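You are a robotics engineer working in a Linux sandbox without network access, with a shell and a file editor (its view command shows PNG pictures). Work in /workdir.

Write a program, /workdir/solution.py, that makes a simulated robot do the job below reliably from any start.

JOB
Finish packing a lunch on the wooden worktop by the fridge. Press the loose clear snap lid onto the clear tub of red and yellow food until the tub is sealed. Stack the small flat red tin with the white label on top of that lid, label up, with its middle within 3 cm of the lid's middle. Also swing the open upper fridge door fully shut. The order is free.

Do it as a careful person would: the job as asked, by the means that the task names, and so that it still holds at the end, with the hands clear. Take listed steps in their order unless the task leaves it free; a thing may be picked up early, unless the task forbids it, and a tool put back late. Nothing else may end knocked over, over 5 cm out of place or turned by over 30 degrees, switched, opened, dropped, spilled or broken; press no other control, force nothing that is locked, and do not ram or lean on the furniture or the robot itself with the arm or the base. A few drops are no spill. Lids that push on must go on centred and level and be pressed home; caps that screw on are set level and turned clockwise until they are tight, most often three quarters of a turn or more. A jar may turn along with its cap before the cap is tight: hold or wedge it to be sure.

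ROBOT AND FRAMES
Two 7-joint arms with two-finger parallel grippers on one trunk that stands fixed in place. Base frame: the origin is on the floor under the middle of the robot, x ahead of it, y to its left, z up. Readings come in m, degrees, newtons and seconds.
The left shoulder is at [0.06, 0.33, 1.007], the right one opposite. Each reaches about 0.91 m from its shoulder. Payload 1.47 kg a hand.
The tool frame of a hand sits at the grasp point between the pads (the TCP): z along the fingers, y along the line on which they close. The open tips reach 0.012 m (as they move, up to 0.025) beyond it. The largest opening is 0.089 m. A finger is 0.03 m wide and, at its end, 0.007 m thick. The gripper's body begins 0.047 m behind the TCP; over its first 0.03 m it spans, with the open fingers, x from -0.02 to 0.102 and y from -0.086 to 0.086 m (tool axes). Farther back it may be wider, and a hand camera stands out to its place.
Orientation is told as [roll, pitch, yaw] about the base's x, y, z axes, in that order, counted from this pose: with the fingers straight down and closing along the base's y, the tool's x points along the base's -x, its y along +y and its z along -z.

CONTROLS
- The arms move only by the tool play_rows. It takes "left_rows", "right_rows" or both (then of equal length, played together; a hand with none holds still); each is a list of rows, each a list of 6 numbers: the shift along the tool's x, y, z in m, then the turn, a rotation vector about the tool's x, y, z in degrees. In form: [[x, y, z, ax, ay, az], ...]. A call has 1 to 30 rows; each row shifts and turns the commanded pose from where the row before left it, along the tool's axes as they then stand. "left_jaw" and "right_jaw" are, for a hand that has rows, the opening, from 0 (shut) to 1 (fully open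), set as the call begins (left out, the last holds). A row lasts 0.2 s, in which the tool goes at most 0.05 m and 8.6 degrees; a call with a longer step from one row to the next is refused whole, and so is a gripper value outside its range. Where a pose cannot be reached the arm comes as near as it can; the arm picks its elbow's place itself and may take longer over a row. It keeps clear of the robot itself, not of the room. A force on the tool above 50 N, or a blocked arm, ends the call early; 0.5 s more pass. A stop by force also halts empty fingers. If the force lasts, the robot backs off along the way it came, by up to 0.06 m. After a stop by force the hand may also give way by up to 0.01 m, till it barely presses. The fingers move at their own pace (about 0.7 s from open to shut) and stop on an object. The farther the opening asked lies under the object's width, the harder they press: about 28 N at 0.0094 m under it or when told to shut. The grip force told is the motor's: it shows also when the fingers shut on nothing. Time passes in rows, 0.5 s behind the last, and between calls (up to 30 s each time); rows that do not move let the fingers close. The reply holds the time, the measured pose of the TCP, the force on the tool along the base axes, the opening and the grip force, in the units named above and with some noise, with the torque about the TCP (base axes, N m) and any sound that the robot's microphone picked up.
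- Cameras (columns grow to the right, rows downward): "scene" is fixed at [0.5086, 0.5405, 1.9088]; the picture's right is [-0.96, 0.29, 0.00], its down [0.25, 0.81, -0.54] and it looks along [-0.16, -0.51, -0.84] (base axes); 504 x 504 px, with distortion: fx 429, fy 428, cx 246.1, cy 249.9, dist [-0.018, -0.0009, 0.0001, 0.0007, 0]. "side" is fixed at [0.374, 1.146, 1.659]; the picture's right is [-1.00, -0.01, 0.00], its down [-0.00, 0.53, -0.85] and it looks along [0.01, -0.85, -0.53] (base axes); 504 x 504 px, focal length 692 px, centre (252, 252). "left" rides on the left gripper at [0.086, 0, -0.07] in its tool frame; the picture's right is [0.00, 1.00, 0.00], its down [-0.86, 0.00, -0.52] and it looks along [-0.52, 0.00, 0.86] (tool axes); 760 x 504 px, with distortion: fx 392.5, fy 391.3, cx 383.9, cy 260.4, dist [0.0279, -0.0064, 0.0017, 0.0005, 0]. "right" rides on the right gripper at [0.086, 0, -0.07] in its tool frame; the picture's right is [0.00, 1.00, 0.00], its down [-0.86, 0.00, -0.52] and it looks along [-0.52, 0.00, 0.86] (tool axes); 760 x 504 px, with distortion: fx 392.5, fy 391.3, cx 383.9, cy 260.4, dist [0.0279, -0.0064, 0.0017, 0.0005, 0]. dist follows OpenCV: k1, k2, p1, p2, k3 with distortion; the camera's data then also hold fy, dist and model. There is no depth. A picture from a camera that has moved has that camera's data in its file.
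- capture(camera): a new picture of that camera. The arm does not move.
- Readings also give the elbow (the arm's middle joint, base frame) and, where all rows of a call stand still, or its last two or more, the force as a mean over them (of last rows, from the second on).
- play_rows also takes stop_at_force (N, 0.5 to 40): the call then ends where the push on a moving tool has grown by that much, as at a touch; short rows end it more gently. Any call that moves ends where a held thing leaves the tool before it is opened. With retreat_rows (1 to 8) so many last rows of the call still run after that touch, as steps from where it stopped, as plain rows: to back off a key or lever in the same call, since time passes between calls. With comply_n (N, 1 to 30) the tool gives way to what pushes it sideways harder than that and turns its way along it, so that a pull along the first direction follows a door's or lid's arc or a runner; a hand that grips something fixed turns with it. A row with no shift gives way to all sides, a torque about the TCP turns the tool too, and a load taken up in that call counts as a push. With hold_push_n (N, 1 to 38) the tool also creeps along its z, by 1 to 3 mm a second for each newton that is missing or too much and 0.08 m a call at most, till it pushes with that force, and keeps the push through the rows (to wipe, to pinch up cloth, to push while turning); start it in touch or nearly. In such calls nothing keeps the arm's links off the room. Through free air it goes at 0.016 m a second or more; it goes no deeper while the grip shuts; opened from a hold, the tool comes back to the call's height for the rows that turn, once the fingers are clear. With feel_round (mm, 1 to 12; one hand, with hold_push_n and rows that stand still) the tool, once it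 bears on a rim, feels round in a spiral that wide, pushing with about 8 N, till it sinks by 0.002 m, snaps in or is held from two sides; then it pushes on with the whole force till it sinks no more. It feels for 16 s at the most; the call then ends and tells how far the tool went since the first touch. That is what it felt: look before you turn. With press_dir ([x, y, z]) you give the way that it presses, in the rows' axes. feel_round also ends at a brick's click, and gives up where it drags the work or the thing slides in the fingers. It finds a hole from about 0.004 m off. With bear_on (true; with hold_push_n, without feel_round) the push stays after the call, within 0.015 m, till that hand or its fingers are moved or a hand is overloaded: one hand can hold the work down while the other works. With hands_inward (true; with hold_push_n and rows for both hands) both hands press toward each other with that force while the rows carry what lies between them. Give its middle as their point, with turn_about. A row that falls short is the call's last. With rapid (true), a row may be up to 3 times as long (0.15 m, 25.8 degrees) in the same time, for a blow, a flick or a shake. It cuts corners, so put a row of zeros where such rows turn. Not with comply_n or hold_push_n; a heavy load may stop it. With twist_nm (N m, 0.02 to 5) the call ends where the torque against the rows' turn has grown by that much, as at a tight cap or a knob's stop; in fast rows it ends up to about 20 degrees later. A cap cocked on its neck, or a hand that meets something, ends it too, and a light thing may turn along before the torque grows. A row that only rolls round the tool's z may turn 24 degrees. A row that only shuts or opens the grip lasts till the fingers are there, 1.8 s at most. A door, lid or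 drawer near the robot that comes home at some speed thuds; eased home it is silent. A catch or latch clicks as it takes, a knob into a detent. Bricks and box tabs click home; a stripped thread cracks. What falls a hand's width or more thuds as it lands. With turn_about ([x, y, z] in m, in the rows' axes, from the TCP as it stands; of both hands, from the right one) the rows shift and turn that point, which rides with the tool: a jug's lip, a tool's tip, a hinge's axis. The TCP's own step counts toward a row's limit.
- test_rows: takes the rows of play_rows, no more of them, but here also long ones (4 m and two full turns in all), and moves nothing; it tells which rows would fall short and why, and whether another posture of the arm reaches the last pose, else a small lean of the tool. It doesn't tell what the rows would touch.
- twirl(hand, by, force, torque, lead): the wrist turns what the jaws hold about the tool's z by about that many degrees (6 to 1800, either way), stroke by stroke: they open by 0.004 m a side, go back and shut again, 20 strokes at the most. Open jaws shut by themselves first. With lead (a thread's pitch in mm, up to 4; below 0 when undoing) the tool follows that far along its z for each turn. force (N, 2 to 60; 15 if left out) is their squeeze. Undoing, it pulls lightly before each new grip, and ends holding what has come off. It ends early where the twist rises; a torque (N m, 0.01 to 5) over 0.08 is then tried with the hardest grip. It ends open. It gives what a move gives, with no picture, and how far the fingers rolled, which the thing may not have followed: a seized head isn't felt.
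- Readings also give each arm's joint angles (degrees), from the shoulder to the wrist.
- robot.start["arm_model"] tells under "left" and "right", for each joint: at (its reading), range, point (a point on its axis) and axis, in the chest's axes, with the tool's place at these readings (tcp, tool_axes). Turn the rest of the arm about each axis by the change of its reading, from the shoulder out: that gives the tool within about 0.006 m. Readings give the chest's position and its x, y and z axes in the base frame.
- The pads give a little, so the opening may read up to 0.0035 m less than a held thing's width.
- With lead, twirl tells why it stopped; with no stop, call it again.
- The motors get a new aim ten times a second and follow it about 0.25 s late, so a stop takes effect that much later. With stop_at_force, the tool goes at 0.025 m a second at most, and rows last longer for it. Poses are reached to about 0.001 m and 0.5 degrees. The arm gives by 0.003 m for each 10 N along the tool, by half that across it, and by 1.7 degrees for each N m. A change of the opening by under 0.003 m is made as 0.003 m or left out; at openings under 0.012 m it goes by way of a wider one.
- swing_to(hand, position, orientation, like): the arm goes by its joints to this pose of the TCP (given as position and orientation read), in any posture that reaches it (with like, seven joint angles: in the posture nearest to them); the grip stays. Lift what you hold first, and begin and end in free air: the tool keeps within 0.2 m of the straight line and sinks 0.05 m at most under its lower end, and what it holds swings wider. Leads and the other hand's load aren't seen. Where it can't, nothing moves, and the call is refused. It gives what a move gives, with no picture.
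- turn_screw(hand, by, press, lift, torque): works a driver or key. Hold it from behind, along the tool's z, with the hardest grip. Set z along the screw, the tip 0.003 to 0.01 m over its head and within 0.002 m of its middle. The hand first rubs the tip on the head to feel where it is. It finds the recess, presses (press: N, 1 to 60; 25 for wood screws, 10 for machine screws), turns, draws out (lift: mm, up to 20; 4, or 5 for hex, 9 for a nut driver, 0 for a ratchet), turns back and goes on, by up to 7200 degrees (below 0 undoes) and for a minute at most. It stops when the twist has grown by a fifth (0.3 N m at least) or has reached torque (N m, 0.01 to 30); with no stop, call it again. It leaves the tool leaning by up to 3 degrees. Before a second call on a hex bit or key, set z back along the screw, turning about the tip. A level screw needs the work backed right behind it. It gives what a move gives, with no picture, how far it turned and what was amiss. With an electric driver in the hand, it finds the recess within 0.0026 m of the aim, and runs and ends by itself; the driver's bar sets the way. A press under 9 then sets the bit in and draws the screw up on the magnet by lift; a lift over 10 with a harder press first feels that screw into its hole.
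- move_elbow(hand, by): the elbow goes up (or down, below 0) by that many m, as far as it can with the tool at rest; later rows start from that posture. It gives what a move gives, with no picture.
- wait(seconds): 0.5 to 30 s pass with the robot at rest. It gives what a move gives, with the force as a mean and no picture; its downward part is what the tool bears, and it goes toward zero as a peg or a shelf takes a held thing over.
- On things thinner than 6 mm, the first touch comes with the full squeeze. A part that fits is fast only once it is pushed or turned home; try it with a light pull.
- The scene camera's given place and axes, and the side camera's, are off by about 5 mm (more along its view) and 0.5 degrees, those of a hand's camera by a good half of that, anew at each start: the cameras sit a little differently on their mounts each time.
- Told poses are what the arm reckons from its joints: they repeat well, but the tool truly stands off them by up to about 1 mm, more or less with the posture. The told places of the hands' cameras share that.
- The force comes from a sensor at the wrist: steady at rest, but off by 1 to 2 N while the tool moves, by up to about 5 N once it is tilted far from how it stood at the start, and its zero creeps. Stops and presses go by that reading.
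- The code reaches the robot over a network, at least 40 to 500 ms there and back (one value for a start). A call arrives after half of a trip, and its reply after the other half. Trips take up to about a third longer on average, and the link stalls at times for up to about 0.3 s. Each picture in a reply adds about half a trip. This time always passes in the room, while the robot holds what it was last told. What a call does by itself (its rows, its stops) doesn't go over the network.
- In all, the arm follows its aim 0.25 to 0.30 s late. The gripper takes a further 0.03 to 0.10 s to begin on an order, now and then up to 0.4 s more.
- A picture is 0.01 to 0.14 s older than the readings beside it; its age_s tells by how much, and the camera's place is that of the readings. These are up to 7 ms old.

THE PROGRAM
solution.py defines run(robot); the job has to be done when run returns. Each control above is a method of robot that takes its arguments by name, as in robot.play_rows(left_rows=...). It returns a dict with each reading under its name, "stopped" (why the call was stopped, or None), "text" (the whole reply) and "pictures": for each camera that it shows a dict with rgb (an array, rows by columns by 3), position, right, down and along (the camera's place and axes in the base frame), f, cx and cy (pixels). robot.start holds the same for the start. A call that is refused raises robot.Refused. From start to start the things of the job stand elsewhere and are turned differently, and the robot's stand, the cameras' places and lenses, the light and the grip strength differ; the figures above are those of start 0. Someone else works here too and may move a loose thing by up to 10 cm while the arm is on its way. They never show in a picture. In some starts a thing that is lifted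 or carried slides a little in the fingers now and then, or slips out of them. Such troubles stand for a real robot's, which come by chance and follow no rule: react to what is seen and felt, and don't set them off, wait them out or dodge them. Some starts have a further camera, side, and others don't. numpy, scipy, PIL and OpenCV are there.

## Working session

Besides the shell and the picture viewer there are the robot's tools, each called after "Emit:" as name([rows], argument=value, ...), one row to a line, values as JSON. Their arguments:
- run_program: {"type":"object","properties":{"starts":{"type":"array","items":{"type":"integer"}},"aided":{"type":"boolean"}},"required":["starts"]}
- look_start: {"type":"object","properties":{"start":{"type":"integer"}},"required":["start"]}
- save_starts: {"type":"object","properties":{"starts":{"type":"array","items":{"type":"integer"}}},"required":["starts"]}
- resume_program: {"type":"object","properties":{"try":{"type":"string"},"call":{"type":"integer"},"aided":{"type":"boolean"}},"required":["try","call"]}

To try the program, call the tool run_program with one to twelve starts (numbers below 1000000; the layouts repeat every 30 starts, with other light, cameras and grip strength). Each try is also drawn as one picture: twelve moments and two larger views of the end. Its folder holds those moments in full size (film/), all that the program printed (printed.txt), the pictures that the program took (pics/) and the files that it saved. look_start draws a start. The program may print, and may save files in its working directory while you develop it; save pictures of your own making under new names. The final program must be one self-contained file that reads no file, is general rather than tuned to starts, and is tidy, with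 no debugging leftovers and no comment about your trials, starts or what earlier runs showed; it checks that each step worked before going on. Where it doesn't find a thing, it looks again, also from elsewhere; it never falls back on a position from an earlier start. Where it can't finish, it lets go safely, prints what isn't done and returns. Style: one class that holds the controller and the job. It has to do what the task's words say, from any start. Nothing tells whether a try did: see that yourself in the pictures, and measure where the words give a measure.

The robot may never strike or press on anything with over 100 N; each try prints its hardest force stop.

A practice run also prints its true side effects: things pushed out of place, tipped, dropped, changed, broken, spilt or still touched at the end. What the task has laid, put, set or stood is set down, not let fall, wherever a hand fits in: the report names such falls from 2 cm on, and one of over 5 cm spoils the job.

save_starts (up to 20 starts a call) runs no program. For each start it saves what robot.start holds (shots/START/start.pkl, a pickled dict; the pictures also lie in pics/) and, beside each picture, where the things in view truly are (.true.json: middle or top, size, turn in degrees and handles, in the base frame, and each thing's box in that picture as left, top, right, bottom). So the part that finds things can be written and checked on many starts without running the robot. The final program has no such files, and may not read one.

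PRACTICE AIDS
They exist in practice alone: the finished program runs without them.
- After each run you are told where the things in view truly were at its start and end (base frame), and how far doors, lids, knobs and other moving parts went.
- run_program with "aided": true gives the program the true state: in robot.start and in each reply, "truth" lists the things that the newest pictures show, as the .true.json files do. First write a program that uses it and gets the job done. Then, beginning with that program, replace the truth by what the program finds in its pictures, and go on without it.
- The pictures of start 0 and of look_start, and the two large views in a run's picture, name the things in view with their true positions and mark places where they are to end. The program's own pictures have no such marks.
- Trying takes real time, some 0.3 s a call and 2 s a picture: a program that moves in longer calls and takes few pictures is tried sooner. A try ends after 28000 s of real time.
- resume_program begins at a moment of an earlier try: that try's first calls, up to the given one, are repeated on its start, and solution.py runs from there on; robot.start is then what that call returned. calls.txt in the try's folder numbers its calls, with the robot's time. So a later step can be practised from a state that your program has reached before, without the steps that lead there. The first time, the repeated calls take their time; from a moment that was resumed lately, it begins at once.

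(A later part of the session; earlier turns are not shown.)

```bash
cd /workdir; mkdir -p dev; cat > dev/summ.py <<'E'
import pickle, json, glob, numpy as np
for s in range(40):
    try: d=pickle.load(open(f'shots/{s}/start.pkl','rb'))
    except: continue
    th={}
    for f in glob.glob(f'shots/{s}/pics/*.true.json'):
        for t in json.load(open(f))['things']: th[t['name']]=t
    print('==',s,list(d['pictures']),'L',d['left_position'],d['left_orientation'],'R',d['right_position'],d['right_orientation'],'chest',d['chest position'], 'scene',d['pictures']['scene']['position'],d['pictures']['scene']['f'])
    for n,t in th.items():
        if 'pivot' in t: print('   ',n,t['centre'],t['handles'],t['pivot'],t['now'],t['shut_open'])
        else: print('   ',n,t.get('centre'),t.get('size'),t.get('yaw'),t.get('foot_top_z'))
E
python3 dev/summ.py
```

```text
== 0 ['scene', 'right', 'left', 'side'] L [0.3903, 0.0288, 1.1876] [0.0, 0.0, 0.0] R [0.2816, -0.6636, 1.2302] [0.0, 0.0, 0.0] chest [0.0, 0.0001, 1.007] scene [0.5086 0.5405 1.9088] 429.0
    fridge door [0.669, -0.622, 1.262] [[0.405, -0.658, 0.924]] [0.952, -0.683, 1.265] 35.0 [0.0, 112.0]
    food tub [0.486, 0.165, 0.927] [0.171, 0.118, 0.053] -132.0 [0.9, 0.953]
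    tea tin [0.55, 0.073, 0.913] [0.066, 0.046, 0.026] 70.0 [0.9, 0.926]
    lid [0.332, 0.332, 0.905] [0.183, 0.126, 0.01] 45.0 [0.9, 0.909]
    caddy lid [0.732, 0.152, 0.968] [0.128, 0.128, 0.012] 45.0 [0.962, 0.974]
    bin bag roll [0.605, 0.293, 0.922] [0.16, 0.05, 0.045] 135.0 [0.9, 0.945]
== 1 ['scene', 'right', 'left', 'side'] L [0.3195, 0.0251, 1.2053] [0.0, 0.0, -0.1] R [0.2692, -0.6714, 1.1593] [0.0, 0.0, 0.0] chest [-0.0001, -0.0, 1.0069] scene [0.6295 0.9179 1.9606] 616.1
    fridge door [0.704, -0.657, 1.262] [[0.44, -0.693, 0.924]] [0.987, -0.719, 1.265] 35.0 [0.0, 112.0]
    food tub [0.498, 0.137, 0.927] [0.171, 0.118, 0.053] 105.0 [0.9, 0.953]
    tea tin [0.697, 0.056, 0.913] [0.066, 0.046, 0.026] 13.0 [0.9, 0.926]
    lid [0.368, 0.297, 0.905] [0.183, 0.126, 0.01] 45.0 [0.9, 0.909]
== 2 ['scene', 'right', 'left', 'side'] L [0.4588, 0.0585, 1.2199] [0.0, 0.0, -0.1] R [0.286, -0.6609, 1.1827] [0.0, 0.0, 0.0] chest [-0.0001, -0.0001, 1.0072] scene [0.4876 0.4922 1.9501] 419.0
    fridge door [0.669, -0.622, 1.262] [[0.405, -0.658, 0.924]] [0.952, -0.683, 1.265] 35.0 [0.0, 112.0]
    food tub [0.5, 0.21, 0.927] [0.171, 0.118, 0.053] 167.0 [0.9, 0.953]
    tea tin [0.567, 0.015, 0.913] [0.066, 0.046, 0.026] -165.0 [0.9, 0.926]
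    lid [0.332, 0.332, 0.905] [0.183, 0.126, 0.01] 45.0 [0.9, 0.909]
== 3 ['scene', 'right', 'left', 'side'] L [0.3634, 0.1463, 1.1517] [0.0, 0.0, 0.0] R [0.3656, -0.1402, 1.1919] [0.0, -0.1, 0.0] chest [0.0, -0.0002, 1.0069] scene [0.636  0.7406 2.1999] 646.1
    fridge door [0.634, -0.587, 1.262] [[0.369, -0.622, 0.924]] [0.916, -0.648, 1.265] 35.0 [0.0, 112.0]
    food tub [0.473, 0.319, 0.927] [0.171, 0.118, 0.053] -136.0 [0.9, 0.953]
    tea tin [0.588, 0.229, 0.913] [0.066, 0.046, 0.026] 178.0 [0.9, 0.926]
    lid [0.297, 0.368, 0.905] [0.183, 0.126, 0.01] 45.0 [0.9, 0.909]
    caddy lid [0.697, 0.279, 0.968] [0.128, 0.128, 0.012] 45.0 [0.962, 0.974]
    bin bag roll [0.569, 0.421, 0.922] [0.16, 0.05, 0.045] 135.0 [0.9, 0.945]
    tea bag caddy [0.697, 0.279, 0.931] [0.115, 0.115, 0.062] 45.0 [0.9, 0.962]
== 4 ['scene', 'right', 'left', 'side'] L [0.3734, 0.118, 1.1453] [0.2, 0.1, 0.0] R [0.3328, -0.2055, 1.1784] [0.1, 0.0, 0.0] chest [-0.0001, 0.0, 1.0071] scene [-0.0302  0.5838  1.8295] 518.0
    fridge door [0.634, -0.587, 1.262] [[0.369, -0.622, 0.924]] [0.916, -0.648, 1.265] 35.0 [0.0, 112.0]
    food tub [0.46, 0.239, 0.927] [0.171, 0.118, 0.053] 124.0 [0.9, 0.953]
    tea tin [0.607, 0.129, 0.913] [0.066, 0.046, 0.026] -45.0 [0.9, 0.926]
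    lid [0.297, 0.368, 0.905] [0.183, 0.126, 0.01] 45.0 [0.9, 0.909]
    bin bag roll [0.586, 0.345, 0.922] [0.16, 0.05, 0.045] 135.0 [0.9, 0.945]
    caddy lid [0.713, 0.203, 0.968] [0.128, 0.128, 0.012] 45.0 [0.962, 0.974]
    tea bag caddy [0.713, 0.203, 0.931] [0.115, 0.115, 0.062] 45.0 [0.9, 0.962]
== 5 ['scene', 'right', 'left', 'side'] L [0.378, 0.1042, 1.1313] [0.0, 0.0, 0.1] R [0.3528, -0.1696, 1.1976] [0.0, 0.0, 0.0] chest [-0.0002, 0.0, 1.0072] scene [0.6103 0.8174 2.1389] 626.1
    fridge door [0.634, -0.587, 1.262] [[0.369, -0.622, 0.924]] [0.916, -0.648, 1.265] 35.0 [0.0, 112.0]
    food tub [0.461, 0.25, 0.927] [0.171, 0.118, 0.053] 101.0 [0.9, 0.953]
    tea tin [0.653, 0.213, 0.913] [0.066, 0.046, 0.026] -47.0 [0.9, 0.926]
    lid [0.297, 0.368, 0.905] [0.183, 0.126, 0.01] 45.0 [0.9, 0.909]
    bin bag roll [0.633, 0.392, 0.922] [0.16, 0.05, 0.045] 135.0 [0.9, 0.945]
    caddy lid [0.76, 0.251, 0.968] [0.128, 0.128, 0.012] 45.0 [0.962, 0.974]
== 6 ['scene', 'right', 'left', 'side'] L [0.3869, 0.0622, 1.1768] [0.0, 0.0, 0.0] R [0.328, -0.2131, 1.153] [0.2, 0.1, 0.0] chest [0.0, -0.0, 1.0071] scene [0.7167 0.8746 2.0215] 667.7
    fridge door [0.669, -0.622, 1.262] [[0.405, -0.658, 0.924]] [0.952, -0.683, 1.265] 35.0 [0.0, 112.0]
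    food tub [0.489, 0.239, 0.927] [0.171, 0.118, 0.053] -149.0 [0.9, 0.953]
    tea tin [0.588, -0.014, 0.913] [0.066, 0.046, 0.026] 121.0 [0.9, 0.926]
    lid [0.332, 0.332, 0.905] [0.183, 0.126, 0.01] 45.0 [0.9, 0.909]
    caddy lid [0.73, 0.246, 0.968] [0.128, 0.128, 0.012] 45.0 [0.962, 0.974]
== 7 ['scene', 'right', 'left', 'side'] L [0.3866, 0.0597, 1.2153] [0.1, 0.0, -0.1] R [0.3534, -0.2987, 1.1381] [0.0, 0.0, 0.0] chest [-0.0, 0.0, 1.0071] scene [0.5031 0.6577 1.7833] 458.2
    fridge door [0.669, -0.622, 1.262] [[0.405, -0.658, 0.924]] [0.952, -0.683, 1.265] 35.0 [0.0, 112.0]
    food tub [0.453, 0.199, 0.927] [0.171, 0.118, 0.053] -53.0 [0.9, 0.953]
    tea tin [0.602, 0.094, 0.913] [0.066, 0.046, 0.026] -101.0 [0.9, 0.926]
    lid [0.332, 0.332, 0.905] [0.183, 0.126, 0.01] 45.0 [0.9, 0.909]
== 8 ['scene', 'right', 'left', 'side'] L [0.3864, 0.0633, 1.2062] [0.0, 0.0, 0.0] R [0.2709, -0.6702, 1.1623] [0.1, 0.0, 0.0] chest [0.0001, 0.0001, 1.0071] scene [0.3855 0.5379 1.8808] 429.4
    fridge door [0.704, -0.657, 1.262] [[0.44, -0.693, 0.924]] [0.987, -0.719, 1.265] 35.0 [0.0, 112.0]
    food tub [0.537, 0.201, 0.927] [0.171, 0.118, 0.053] 107.0 [0.9, 0.953]
    tea tin [0.617, -0.053, 0.913] [0.066, 0.046, 0.026] -7.0 [0.9, 0.926]
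    lid [0.368, 0.297, 0.905] [0.183, 0.126, 0.01] 45.0 [0.9, 0.909]
    bin bag roll [0.654, 0.271, 0.922] [0.16, 0.05, 0.045] 135.0 [0.9, 0.945]
== 9 ['scene', 'right', 'left', 'side'] L [0.4868, 0.0923, 1.1406] [0.1, -0.1, 0.1] R [0.333, -0.206, 1.187] [0.0, 0.0, 0.0] chest [0.0, 0.0002, 1.0071] scene [0.684  0.8383 2.0715] 653.6
    fridge door [0.669, -0.622, 1.262] [[0.405, -0.658, 0.924]] [0.952, -0.683, 1.265] 35.0 [0.0, 112.0]
    food tub [0.477, 0.204, 0.927] [0.171, 0.118, 0.053] 112.0 [0.9, 0.953]
    tea tin [0.608, 0.008, 0.913] [0.066, 0.046, 0.026] 163.0 [0.9, 0.926]
    lid [0.332, 0.332, 0.905] [0.183, 0.126, 0.01] 45.0 [0.9, 0.909]
    caddy lid [0.746, 0.166, 0.968] [0.128, 0.128, 0.012] 45.0 [0.962, 0.974]
    bin bag roll [0.619, 0.308, 0.922] [0.16, 0.05, 0.045] 135.0 [0.9, 0.945]
    tea bag caddy [0.746, 0.166, 0.931] [0.115, 0.115, 0.062] 45.0 [0.9, 0.962]
== 10 ['scene', 'right', 'left', 'side'] L [0.3841, 0.0754, 1.1882] [0.0, 0.0, 0.0] R [0.3328, -0.2065, 1.1683] [-0.1, -0.1, 0.1] chest [0.0001, 0.0001, 1.0072] scene [0.6739 0.9608 1.9287] 665.6
    fridge door [0.669, -0.622, 1.262] [[0.405, -0.658, 0.924]] [0.952, -0.683, 1.265] 35.0 [0.0, 112.0]
    food tub [0.515, 0.24, 0.927] [0.171, 0.118, 0.053] 119.0 [0.9, 0.953]
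    tea tin [0.653, 0.112, 0.913] [0.066, 0.046, 0.026] -8.0 [0.9, 0.926]
    lid [0.332, 0.332, 0.905] [0.183, 0.126, 0.01] 45.0 [0.9, 0.909]
== 11 ['scene', 'right', 'left', 'side'] L [0.3198, -0.0139, 1.2011] [0.0, 0.0, 0.0] R [0.4444, -0.4308, 1.1669] [0.0, -0.1, 0.1] chest [0.0, -0.0, 1.0071] scene [0.4821 0.5988 1.7718] 556.7
    fridge door [0.669, -0.693, 1.262] [[0.405, -0.729, 0.924]] [0.952, -0.754, 1.265] 35.0 [0.0, 112.0]
    food tub [0.525, 0.124, 0.927] [0.171, 0.118, 0.053] -150.0 [0.9, 0.953]
    tea tin [0.635, -0.068, 0.913] [0.066, 0.046, 0.026] 8.0 [0.9, 0.926]
    lid [0.332, 0.262, 0.905] [0.183, 0.126, 0.01] 45.0 [0.9, 0.909]
== 12 ['scene', 'right', 'left', 'side'] L [0.3874, 0.0579, 1.209] [0.0, 0.0, 0.0] R [0.2863, -0.6604, 1.2029] [0.0, 0.0, 0.0] chest [-0.0001, -0.0, 1.007] scene [0.6565 0.9427 1.9222] 652.9
    fridge door [0.704, -0.657, 1.262] [[0.44, -0.693, 0.924]] [0.987, -0.719, 1.265] 35.0 [0.0, 112.0]
    food tub [0.541, 0.23, 0.927] [0.171, 0.118, 0.053] 76.0 [0.9, 0.953]
    tea tin [0.689, 0.046, 0.913] [0.066, 0.046, 0.026] 99.0 [0.9, 0.926]
    lid [0.368, 0.297, 0.905] [0.183, 0.126, 0.01] 45.0 [0.9, 0.909]
== 13 ['scene', 'right', 'left', 'side'] L [0.3868, 0.061, 1.2273] [0.1, 0.0, 0.0] R [0.3334, -0.2054, 1.133] [0.0, 0.0, -0.1] chest [-0.0, -0.0, 1.0069] scene [0.5057 0.7087 1.7167] 453.0
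    fridge door [0.669, -0.622, 1.262] [[0.405, -0.658, 0.924]] [0.952, -0.683, 1.265] 35.0 [0.0, 112.0]
    food tub [0.53, 0.133, 0.927] [0.171, 0.118, 0.053] 138.0 [0.9, 0.953]
    tea tin [0.694, 0.085, 0.913] [0.066, 0.046, 0.026] 37.0 [0.9, 0.926]
    lid [0.332, 0.332, 0.905] [0.183, 0.126, 0.01] 45.0 [0.9, 0.909]
== 14 ['scene', 'right', 'left', 'side'] L [0.3204, -0.003, 1.1842] [0.0, 0.0, 0.0] R [0.3447, -0.3601, 1.1604] [0.0, 0.0, 0.0] chest [-0.0001, -0.0, 1.0072] scene [0.4844 0.4898 1.8896] 424.8
    fridge door [0.669, -0.693, 1.262] [[0.405, -0.728, 0.924]] [0.952, -0.754, 1.265] 35.0 [0.0, 112.0]
    food tub [0.523, 0.163, 0.927] [0.171, 0.118, 0.053] -48.0 [0.9, 0.953]
    tea tin [0.634, 0.028, 0.913] [0.066, 0.046, 0.026] 102.0 [0.9, 0.926]
    lid [0.332, 0.262, 0.905] [0.183, 0.126, 0.01] 45.0 [0.9, 0.909]
== 15 ['scene', 'right', 'left', 'side'] L [0.3607, 0.1527, 1.1343] [0.1, -0.1, -0.1] R [0.2561, -0.5488, 1.1742] [-0.1, -0.1, 0.0] chest [-0.0, -0.0001, 1.0069] scene [0.5171 0.7145 1.7488] 445.6
    fridge door [0.634, -0.587, 1.262] [[0.369, -0.622, 0.924]] [0.916, -0.648, 1.265] 35.0 [0.0, 112.0]
    food tub [0.444, 0.318, 0.927] [0.171, 0.118, 0.053] -138.0 [0.9, 0.953]
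    tea tin [0.612, 0.112, 0.913] [0.066, 0.046, 0.026] -134.0 [0.9, 0.926]
    lid [0.297, 0.368, 0.905] [0.183, 0.126, 0.01] 45.0 [0.9, 0.909]
    caddy lid [0.692, 0.284, 0.968] [0.128, 0.128, 0.012] 45.0 [0.962, 0.974]
    bin bag roll [0.564, 0.426, 0.922] [0.16, 0.05, 0.045] 135.0 [0.9, 0.945]
    tea bag caddy [0.692, 0.284, 0.931] [0.115, 0.115, 0.062] 45.0 [0.9, 0.962]
== 16 ['scene', 'right', 'left', 'side'] L [0.3734, 0.1182, 1.1678] [0.0, 0.0, 0.0] R [0.3397, -0.1967, 1.2268] [0.1, 0.0, -0.2] chest [-0.0001, 0.0002, 1.0069] scene [0.661  0.715  1.6596] 514.1
    fridge door [0.669, -0.622, 1.262] [[0.405, -0.658, 0.924]] [0.952, -0.683, 1.265] 35.0 [0.0, 112.0]
    food tub [0.491, 0.269, 0.927] [0.171, 0.118, 0.053] -145.0 [0.9, 0.953]
    tea tin [0.663, 0.156, 0.913] [0.066, 0.046, 0.026] 157.0 [0.9, 0.926]
    lid [0.332, 0.332, 0.905] [0.183, 0.126, 0.01] 45.0 [0.9, 0.909]
    caddy lid [0.726, 0.25, 0.968] [0.128, 0.128, 0.012] 45.0 [0.962, 0.974]
    bin bag roll [0.598, 0.392, 0.922] [0.16, 0.05, 0.045] 135.0 [0.9, 0.945]
== 17 ['scene', 'right', 'left', 'side'] L [0.3767, 0.1063, 1.2203] [0.0, 0.0, 0.0] R [0.2951, -0.6541, 1.1295] [0.0, 0.0, 0.0] chest [-0.0, 0.0002, 1.007] scene [0.5246 0.4705 1.9596] 417.5
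    fridge door [0.669, -0.622, 1.262] [[0.405, -0.658, 0.924]] [0.952, -0.683, 1.265] 35.0 [0.0, 112.0]
    food tub [0.516, 0.242, 0.927] [0.171, 0.118, 0.053] -150.0 [0.9, 0.953]
    tea tin [0.635, 0.024, 0.913] [0.066, 0.046, 0.026] 81.0 [0.9, 0.926]
    lid [0.332, 0.332, 0.905] [0.183, 0.126, 0.01] 45.0 [0.9, 0.909]
== 18 ['scene', 'right', 'left', 'side'] L [0.386, 0.0656, 1.1863] [0.0, -0.1, 0.1] R [0.2789, -0.665, 1.1755] [0.1, 0.0, 0.1] chest [0.0, -0.0, 1.0069] scene [0.5538 0.7627 2.1728] 567.2
    fridge door [0.669, -0.622, 1.262] [[0.405, -0.658, 0.924]] [0.952, -0.683, 1.265] 35.0 [0.0, 112.0]
    food tub [0.525, 0.176, 0.927] [0.171, 0.118, 0.053] 16.0 [0.9, 0.953]
    tea tin [0.573, -0.005, 0.913] [0.066, 0.046, 0.026] -156.0 [0.9, 0.926]
    lid [0.332, 0.332, 0.905] [0.183, 0.126, 0.01] 45.0 [0.9, 0.909]
    bin bag roll [0.615, 0.303, 0.922] [0.16, 0.05, 0.045] 135.0 [0.9, 0.945]
    caddy lid [0.742, 0.162, 0.968] [0.128, 0.128, 0.012] 45.0 [0.962, 0.974]
== 19 ['scene', 'right', 'left', 'side'] L [0.386, 0.0672, 1.1736] [0.0, 0.0, 0.0] R [0.3449, -0.1849, 1.1991] [0.2, 0.0, -0.1] chest [-0.0001, 0.0002, 1.007] scene [0.5871 0.6803 1.7372] 493.6
    fridge door [0.669, -0.622, 1.262] [[0.405, -0.658, 0.924]] [0.952, -0.683, 1.265] 35.0 [0.0, 112.0]
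    food tub [0.446, 0.216, 0.927] [0.171, 0.118, 0.053] -128.0 [0.9, 0.953]
    tea tin [0.552, 0.318, 0.913] [0.066, 0.046, 0.026] -56.0 [0.9, 0.926]
    lid [0.332, 0.332, 0.905] [0.183, 0.126, 0.01] 45.0 [0.9, 0.909]
    caddy lid [0.717, 0.259, 0.968] [0.128, 0.128, 0.012] 45.0 [0.962, 0.974]
== 20 ['scene', 'right', 'left', 'side'] L [0.4579, 0.0689, 1.1674] [-0.1, -0.1, 0.0] R [0.4018, -0.3503, 1.1588] [0.0, 0.0, -0.1] chest [0.0001, 0.0002, 1.007] scene [-0.2036  0.6238  2.1396] 667.7
    fridge door [0.669, -0.622, 1.262] [[0.405, -0.658, 0.924]] [0.952, -0.683, 1.265] 35.0 [0.0, 112.0]
    food tub [0.542, 0.167, 0.927] [0.171, 0.118, 0.053] 37.0 [0.9, 0.953]
    tea tin [0.678, 0.035, 0.913] [0.066, 0.046, 0.026] -138.0 [0.9, 0.926]
    lid [0.332, 0.332, 0.905] [0.183, 0.126, 0.01] 45.0 [0.9, 0.909]
    caddy lid [0.76, 0.216, 0.968] [0.128, 0.128, 0.012] 45.0 [0.962, 0.974]
    bin bag roll [0.633, 0.357, 0.922] [0.16, 0.05, 0.045] 135.0 [0.9, 0.945]
    tea bag caddy [0.76, 0.216, 0.931] [0.115, 0.115, 0.062] 45.0 [0.9, 0.962]
== 21 ['scene', 'right', 'left', 'side'] L [0.3156, 0.0558, 1.2332] [0.0, 0.0, 0.0] R [0.2922, -0.6564, 1.1359] [0.0, 0.0, 0.0] chest [-0.0, -0.0, 1.0069] scene [0.0051 0.3592 1.9726] 522.4
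    fridge door [0.669, -0.622, 1.262] [[0.405, -0.658, 0.924]] [0.952, -0.683, 1.265] 35.0 [0.0, 112.0]
    food tub [0.487, 0.221, 0.927] [0.171, 0.118, 0.053] 45.0 [0.9, 0.953]
    tea tin [0.658, 0.044, 0.913] [0.066, 0.046, 0.026] 39.0 [0.9, 0.926]
    lid [0.332, 0.332, 0.905] [0.183, 0.126, 0.01] 45.0 [0.9, 0.909]
== 22 ['scene', 'right', 'left', 'side'] L [0.3851, 0.072, 1.1529] [0.0, 0.0, 0.0] R [0.3402, -0.1941, 1.1716] [0.0, 0.1, -0.1] chest [-0.0001, 0.0001, 1.007] scene [0.5688 0.9288 1.998 ] 598.5
    fridge door [0.669, -0.622, 1.262] [[0.405, -0.658, 0.924]] [0.952, -0.683, 1.265] 35.0 [0.0, 112.0]
    food tub [0.519, 0.283, 0.927] [0.171, 0.118, 0.053] 129.0 [0.9, 0.953]
    tea tin [0.604, 0.08, 0.913] [0.066, 0.046, 0.026] 16.0 [0.9, 0.926]
    lid [0.332, 0.332, 0.905] [0.183, 0.126, 0.01] 45.0 [0.9, 0.909]
    caddy lid [0.743, 0.232, 0.968] [0.128, 0.128, 0.012] 45.0 [0.962, 0.974]
    bin bag roll [0.616, 0.374, 0.922] [0.16, 0.05, 0.045] 135.0 [0.9, 0.945]
== 23 ['scene', 'right', 'left', 'side'] L [0.462, 0.0254, 1.1311] [0.0, 0.0, 0.0] R [0.2405, -0.6883, 1.1296] [0.0, 0.0, -0.1] chest [0.0, -0.0001, 1.0068] scene [0.5483 0.7645 2.1037] 586.1
    fridge door [0.669, -0.693, 1.262] [[0.405, -0.729, 0.924]] [0.952, -0.754, 1.265] 35.0 [0.0, 112.0]
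    food tub [0.491, 0.152, 0.927] [0.171, 0.118, 0.053] -9.0 [0.9, 0.953]
    tea tin [0.579, -0.053, 0.913] [0.066, 0.046, 0.026] -51.0 [0.9, 0.926]
    lid [0.332, 0.262, 0.905] [0.183, 0.126, 0.01] 45.0 [0.9, 0.909]
    caddy lid [0.755, 0.104, 0.968] [0.128, 0.128, 0.012] 45.0 [0.962, 0.974]
    bin bag roll [0.627, 0.245, 0.922] [0.16, 0.05, 0.045] 135.0 [0.9, 0.945]
    tea bag caddy [0.755, 0.104, 0.931] [0.115, 0.115, 0.062] 45.0 [0.9, 0.962]
== 24 ['scene', 'right', 'left', 'side'] L [0.38, 0.094, 1.184] [0.0, -0.1, 0.0] R [0.3351, -0.2025, 1.2133] [0.0, 0.0, 0.0] chest [-0.0001, 0.0002, 1.007] scene [0.6631 0.7583 2.1557] 645.5
    fridge door [0.669, -0.622, 1.262] [[0.405, -0.658, 0.924]] [0.952, -0.683, 1.265] 35.0 [0.0, 112.0]
    food tub [0.47, 0.225, 0.927] [0.171, 0.118, 0.053] 80.0 [0.9, 0.953]
    tea tin [0.617, 0.114, 0.913] [0.066, 0.046, 0.026] 81.0 [0.9, 0.926]
    lid [0.332, 0.332, 0.905] [0.183, 0.126, 0.01] 45.0 [0.9, 0.909]
    caddy lid [0.733, 0.242, 0.968] [0.128, 0.128, 0.012] 45.0 [0.962, 0.974]
== 25 ['scene', 'right', 'left', 'side'] L [0.3869, 0.0598, 1.23] [0.0, 0.0, 0.0] R [0.2928, -0.6561, 1.1651] [0.1, 0.0, 0.0] chest [0.0001, 0.0, 1.007] scene [0.6204 0.484  1.9318] 452.0
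    fridge door [0.669, -0.622, 1.262] [[0.405, -0.658, 0.924]] [0.952, -0.683, 1.265] 35.0 [0.0, 112.0]
    food tub [0.484, 0.223, 0.927] [0.171, 0.118, 0.053] 45.0 [0.9, 0.953]
    tea tin [0.522, 0.076, 0.913] [0.066, 0.046, 0.026] -52.0 [0.9, 0.926]
    lid [0.332, 0.332, 0.905] [0.183, 0.126, 0.01] 45.0 [0.9, 0.909]
== 26 ['scene', 'right', 'left', 'side'] L [0.3191, 0.0301, 1.1648] [0.3, -0.1, 0.0] R [0.2867, -0.6609, 1.1392] [0.0, -0.1, -0.1] chest [-0.0, -0.0002, 1.0072] scene [0.5734 0.7388 1.6508] 495.2
    fridge door [0.669, -0.622, 1.262] [[0.405, -0.658, 0.924]] [0.952, -0.683, 1.265] 35.0 [0.0, 112.0]
    food tub [0.421, 0.189, 0.927] [0.171, 0.118, 0.053] 44.0 [0.9, 0.953]
    tea tin [0.593, 0.095, 0.913] [0.066, 0.046, 0.026] -113.0 [0.9, 0.926]
    lid [0.332, 0.332, 0.905] [0.183, 0.126, 0.01] 45.0 [0.9, 0.909]
== 27 ['scene', 'right', 'left', 'side'] L [0.3193, 0.0275, 1.2198] [0.0, 0.0, 0.0] R [0.3684, -0.28, 1.1426] [0.1, -0.1, 0.0] chest [-0.0, -0.0002, 1.007] scene [0.4492 0.4429 1.9343] 433.7
    fridge door [0.669, -0.693, 1.262] [[0.405, -0.728, 0.924]] [0.952, -0.754, 1.265] 35.0 [0.0, 112.0]
    food tub [0.494, 0.12, 0.927] [0.171, 0.118, 0.053] -104.0 [0.9, 0.953]
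    tea tin [0.622, 0.019, 0.913] [0.066, 0.046, 0.026] -127.0 [0.9, 0.926]
    lid [0.332, 0.262, 0.905] [0.183, 0.126, 0.01] 45.0 [0.9, 0.909]
== 28 ['scene', 'right', 'left', 'side'] L [0.3827, 0.083, 1.1686] [0.0, 0.0, 0.0] R [0.3322, -0.2068, 1.2346] [0.0, 0.0, 0.0] chest [-0.0, 0.0, 1.007] scene [0.5346 0.5736 1.8693] 425.2
    fridge door [0.669, -0.622, 1.262] [[0.405, -0.658, 0.924]] [0.952, -0.683, 1.265] 35.0 [0.0, 112.0]
    food tub [0.506, 0.237, 0.927] [0.171, 0.118, 0.053] -107.0 [0.9, 0.953]
    tea tin [0.656, 0.071, 0.913] [0.066, 0.046, 0.026] -148.0 [0.9, 0.926]
    lid [0.332, 0.332, 0.905] [0.183, 0.126, 0.01] 45.0 [0.9, 0.909]
    caddy lid [0.74, 0.236, 0.968] [0.128, 0.128, 0.012] 45.0 [0.962, 0.974]
    bin bag roll [0.613, 0.378, 0.922] [0.16, 0.05, 0.045] 135.0 [0.9, 0.945]
== 29 ['scene', 'right', 'left', 'side'] L [0.3191, 0.0302, 1.1445] [0.0, 0.0, 0.0] R [0.2808, -0.664, 1.1629] [-0.1, -0.1, 0.0] chest [0.0, 0.0001, 1.0071] scene [0.1688 0.4057 2.0001] 447.6
    fridge door [0.669, -0.622, 1.262] [[0.405, -0.658, 0.924]] [0.952, -0.683, 1.265] 35.0 [0.0, 112.0]
    food tub [0.472, 0.187, 0.927] [0.171, 0.118, 0.053] 165.0 [0.9, 0.953]
    tea tin [0.601, 0.014, 0.913] [0.066, 0.046, 0.026] 178.0 [0.9, 0.926]
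    lid [0.332, 0.332, 0.905] [0.183, 0.126, 0.01] 45.0 [0.9, 0.909]
== 30 ['scene', 'right', 'left', 'side'] L [0.3908, 0.0281, 1.187] [0.0, 0.0, 0.0] R [0.2815, -0.6641, 1.2291] [-0.1, 0.0, -0.1] chest [0.0001, 0.0, 1.007] scene [0.4919 0.5703 1.8833] 427.7
    fridge door [0.669, -0.622, 1.262] [[0.405, -0.658, 0.924]] [0.952, -0.683, 1.265] 35.0 [0.0, 112.0]
    food tub [0.486, 0.165, 0.927] [0.171, 0.118, 0.053] -132.0 [0.9, 0.953]
    tea tin [0.55, 0.073, 0.913] [0.066, 0.046, 0.026] 70.0 [0.9, 0.926]
    lid [0.332, 0.332, 0.905] [0.183, 0.126, 0.01] 45.0 [0.9, 0.909]
    caddy lid [0.732, 0.152, 0.968] [0.128, 0.128, 0.012] 45.0 [0.962, 0.974]
    bin bag roll [0.605, 0.293, 0.922] [0.16, 0.05, 0.045] 135.0 [0.9, 0.945]
== 31 ['scene', 'right', 'left', 'side'] L [0.3869, 0.0576, 1.2166] [0.0, 0.0, -0.1] R [0.2692, -0.6719, 1.1699] [-0.1, 0.0, 0.0] chest [-0.0, 0.0001, 1.0071] scene [0.5625 0.5051 1.904 ] 427.0
    fridge door [0.704, -0.657, 1.262] [[0.44, -0.693, 0.924]] [0.987, -0.719, 1.265] 35.0 [0.0, 112.0]
    food tub [0.498, 0.137, 0.927] [0.171, 0.118, 0.053] 105.0 [0.9, 0.953]
    tea tin [0.697, 0.056, 0.913] [0.066, 0.046, 0.026] 13.0 [0.9, 0.926]
    lid [0.368, 0.297, 0.905] [0.183, 0.126, 0.01] 45.0 [0.9, 0.909]
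== 32 ['scene', 'right', 'left', 'side'] L [0.3805, 0.093, 1.2273] [0.0, 0.0, 0.0] R [0.3316, -0.2085, 1.154] [0.0, 0.1, -0.1] chest [0.0001, -0.0, 1.007] scene [0.6764 0.8411 2.0709] 656.6
    fridge door [0.669, -0.622, 1.262] [[0.405, -0.658, 0.924]] [0.952, -0.683, 1.265] 35.0 [0.0, 112.0]
    food tub [0.5, 0.21, 0.927] [0.171, 0.118, 0.053] 167.0 [0.9, 0.953]
    tea tin [0.567, 0.015, 0.913] [0.066, 0.046, 0.026] -165.0 [0.9, 0.926]
    lid [0.332, 0.332, 0.905] [0.183, 0.126, 0.01] 45.0 [0.9, 0.909]
== 33 ['scene', 'right', 'left', 'side'] L [0.3753, 0.1101, 1.2102] [0.0, 0.0, 0.0] R [0.3345, -0.205, 1.1843] [0.0, 0.0, -0.2] chest [-0.0001, 0.0001, 1.0069] scene [0.3322 0.7619 2.2162] 550.5
    fridge door [0.634, -0.587, 1.262] [[0.369, -0.622, 0.924]] [0.916, -0.648, 1.265] 35.0 [0.0, 112.0]
    food tub [0.473, 0.319, 0.927] [0.171, 0.118, 0.053] -136.0 [0.9, 0.953]
    tea tin [0.588, 0.229, 0.913] [0.066, 0.046, 0.026] 178.0 [0.9, 0.926]
    lid [0.297, 0.368, 0.905] [0.183, 0.126, 0.01] 45.0 [0.9, 0.909]
    caddy lid [0.697, 0.279, 0.968] [0.128, 0.128, 0.012] 45.0 [0.962, 0.974]
== 34 ['scene', 'right', 'left', 'side'] L [0.3734, 0.1179, 1.1908] [0.0, 0.0, 0.1] R [0.3411, -0.1925, 1.2144] [0.0, 0.0, 0.0] chest [-0.0, -0.0001, 1.0069] scene [0.4075 0.4783 1.998 ] 409.5
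    fridge door [0.634, -0.587, 1.262] [[0.369, -0.622, 0.924]] [0.916, -0.648, 1.265] 35.0 [0.0, 112.0]
    food tub [0.46, 0.239, 0.927] [0.171, 0.118, 0.053] 124.0 [0.9, 0.953]
    tea tin [0.607, 0.129, 0.913] [0.066, 0.046, 0.026] -45.0 [0.9, 0.926]
    lid [0.297, 0.368, 0.905] [0.183, 0.126, 0.01] 45.0 [0.9, 0.909]
    bin bag roll [0.586, 0.345, 0.922] [0.16, 0.05, 0.045] 135.0 [0.9, 0.945]
    caddy lid [0.713, 0.203, 0.968] [0.128, 0.128, 0.012] 45.0 [0.962, 0.974]
    tea bag caddy [0.713, 0.203, 0.931] [0.115, 0.115, 0.062] 45.0 [0.9, 0.962]
== 35 ['scene', 'right', 'left', 'side'] L [0.3708, 0.1259, 1.221] [-0.1, 0.0, 0.2] R [0.3314, -0.209, 1.1468] [0.0, 0.0, -0.1] chest [0.0001, -0.0001, 1.007] scene [0.6613 0.7105 1.7024] 489.1
    fridge door [0.634, -0.587, 1.262] [[0.369, -0.622, 0.924]] [0.916, -0.648, 1.265] 35.0 [0.0, 112.0]
    food tub [0.461, 0.25, 0.927] [0.171, 0.118, 0.053] 101.0 [0.9, 0.953]
    tea tin [0.653, 0.213, 0.913] [0.066, 0.046, 0.026] -47.0 [0.9, 0.926]
    lid [0.297, 0.368, 0.905] [0.183, 0.126, 0.01] 45.0 [0.9, 0.909]
== 36 ['scene', 'right', 'left', 'side'] L [0.3174, 0.0462, 1.1438] [0.0, -0.1, 0.0] R [0.2889, -0.6588, 1.1674] [0.0, 0.0, 0.0] chest [-0.0002, 0.0, 1.0069] scene [0.4544 0.7619 1.6414] 469.8
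    fridge door [0.669, -0.622, 1.262] [[0.405, -0.658, 0.924]] [0.952, -0.683, 1.265] 35.0 [0.0, 112.0]
    food tub [0.489, 0.239, 0.927] [0.171, 0.118, 0.053] -149.0 [0.9, 0.953]
    tea tin [0.588, -0.014, 0.913] [0.066, 0.046, 0.026] 121.0 [0.9, 0.926]
    lid [0.332, 0.332, 0.905] [0.183, 0.126, 0.01] 45.0 [0.9, 0.909]
== 37 ['scene', 'right', 'left', 'side'] L [0.3851, 0.0707, 1.1956] [0.0, 0.1, -0.1] R [0.229, -0.5697, 1.2393] [-0.1, -0.1, 0.0] chest [0.0, 0.0001, 1.0071] scene [0.5181 0.6546 1.7867] 441.2
    fridge door [0.669, -0.622, 1.262] [[0.405, -0.658, 0.924]] [0.952, -0.683, 1.265] 35.0 [0.0, 112.0]
    food tub [0.453, 0.199, 0.927] [0.171, 0.118, 0.053] -53.0 [0.9, 0.953]
    tea tin [0.602, 0.094, 0.913] [0.066, 0.046, 0.026] -101.0 [0.9, 0.926]
    lid [0.332, 0.332, 0.905] [0.183, 0.126, 0.01] 45.0 [0.9, 0.909]
== 38 ['scene', 'right', 'left', 'side'] L [0.3895, 0.0409, 1.195] [0.0, 0.0, 0.0] R [0.2707, -0.6708, 1.2252] [0.0, 0.1, -0.1] chest [0.0, 0.0001, 1.0069] scene [0.6104 0.6153 1.7775] 476.8
    fridge door [0.704, -0.657, 1.262] [[0.44, -0.693, 0.924]] [0.987, -0.719, 1.265] 35.0 [0.0, 112.0]
    food tub [0.537, 0.201, 0.927] [0.171, 0.118, 0.053] 107.0 [0.9, 0.953]
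    tea tin [0.617, -0.053, 0.913] [0.066, 0.046, 0.026] -7.0 [0.9, 0.926]
    lid [0.368, 0.297, 0.905] [0.183, 0.126, 0.01] 45.0 [0.9, 0.909]
    bin bag roll [0.654, 0.271, 0.922] [0.16, 0.05, 0.045] 135.0 [0.9, 0.945]
== 39 ['scene', 'right', 'left', 'side'] L [0.3184, 0.0364, 1.1556] [0.0, 0.0, 0.0] R [0.2838, -0.6621, 1.1607] [-0.1, 0.0, 0.1] chest [-0.0001, 0.0, 1.007] scene [0.589  0.5461 1.886 ] 443.5
    fridge door [0.669, -0.622, 1.262] [[0.405, -0.658, 0.924]] [0.952, -0.683, 1.265] 35.0 [0.0, 112.0]
    food tub [0.477, 0.204, 0.927] [0.171, 0.118, 0.053] 112.0 [0.9, 0.953]
    tea tin [0.608, 0.008, 0.913] [0.066, 0.046, 0.026] 163.0 [0.9, 0.926]
    lid [0.332, 0.332, 0.905] [0.183, 0.126, 0.01] 45.0 [0.9, 0.909]
```

```bash
cd /workdir; mkdir -p v; cat > dev/mont.py <<'E'
import sys, cv2, numpy as np
def mont(files, out, cols, scale=1.0, labels=None):
    ims=[cv2.imread(f) if isinstance(f,str) else f for f in files]
    ims=[cv2.resize(i,None,fx=scale,fy=scale,interpolation=cv2.INTER_AREA if scale<1 else cv2.INTER_CUBIC) for i in ims]
    h=max(i.shape[0] for i in ims); w=max(i.shape[1] for i in ims)
    rows=(len(ims)+cols-1)//cols
    M=np.zeros((rows*h,cols*w,3),np.uint8)
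    for k,i in enumerate(ims):
        r,c=divmod(k,cols); M[r*h:r*h+i.shape[0],c*w:c*w+i.shape[1]]=i
        if labels: cv2.putText(M,str(labels[k]),(c*w+4,r*h+16),0,0.55,(0,255,255),2)
    cv2.imwrite(out,M)
if __name__=='__main__':
    mont(sys.argv[4:],sys.argv[1],int(sys.argv[2]),float(sys.argv[3]),labels=[f.split('/')[-1] for f in sys.argv[4:]])
E
python3 -c "
import sys; sys.path.insert(0,'dev')
from mont import mont
mont([f'shots/{s}/pics/000_scene.png' for s in range(12)],'v/a.png',4,0.9,list(range(12)))
mont([f'shots/{s}/pics/000_left.png' for s in range(9)],'v/b.png',3,0.8,list(range(9)))
mont([f'shots/{s}/pics/000_right.png' for s in range(12)],'v/c.png',3,0.7,list(range(12)))
mont([f'shots/{s}/pics/000_side.png' for s in range(12)],'v/d.png',4,0.9,list(range(12)))
"
```

```text
(no output)
```

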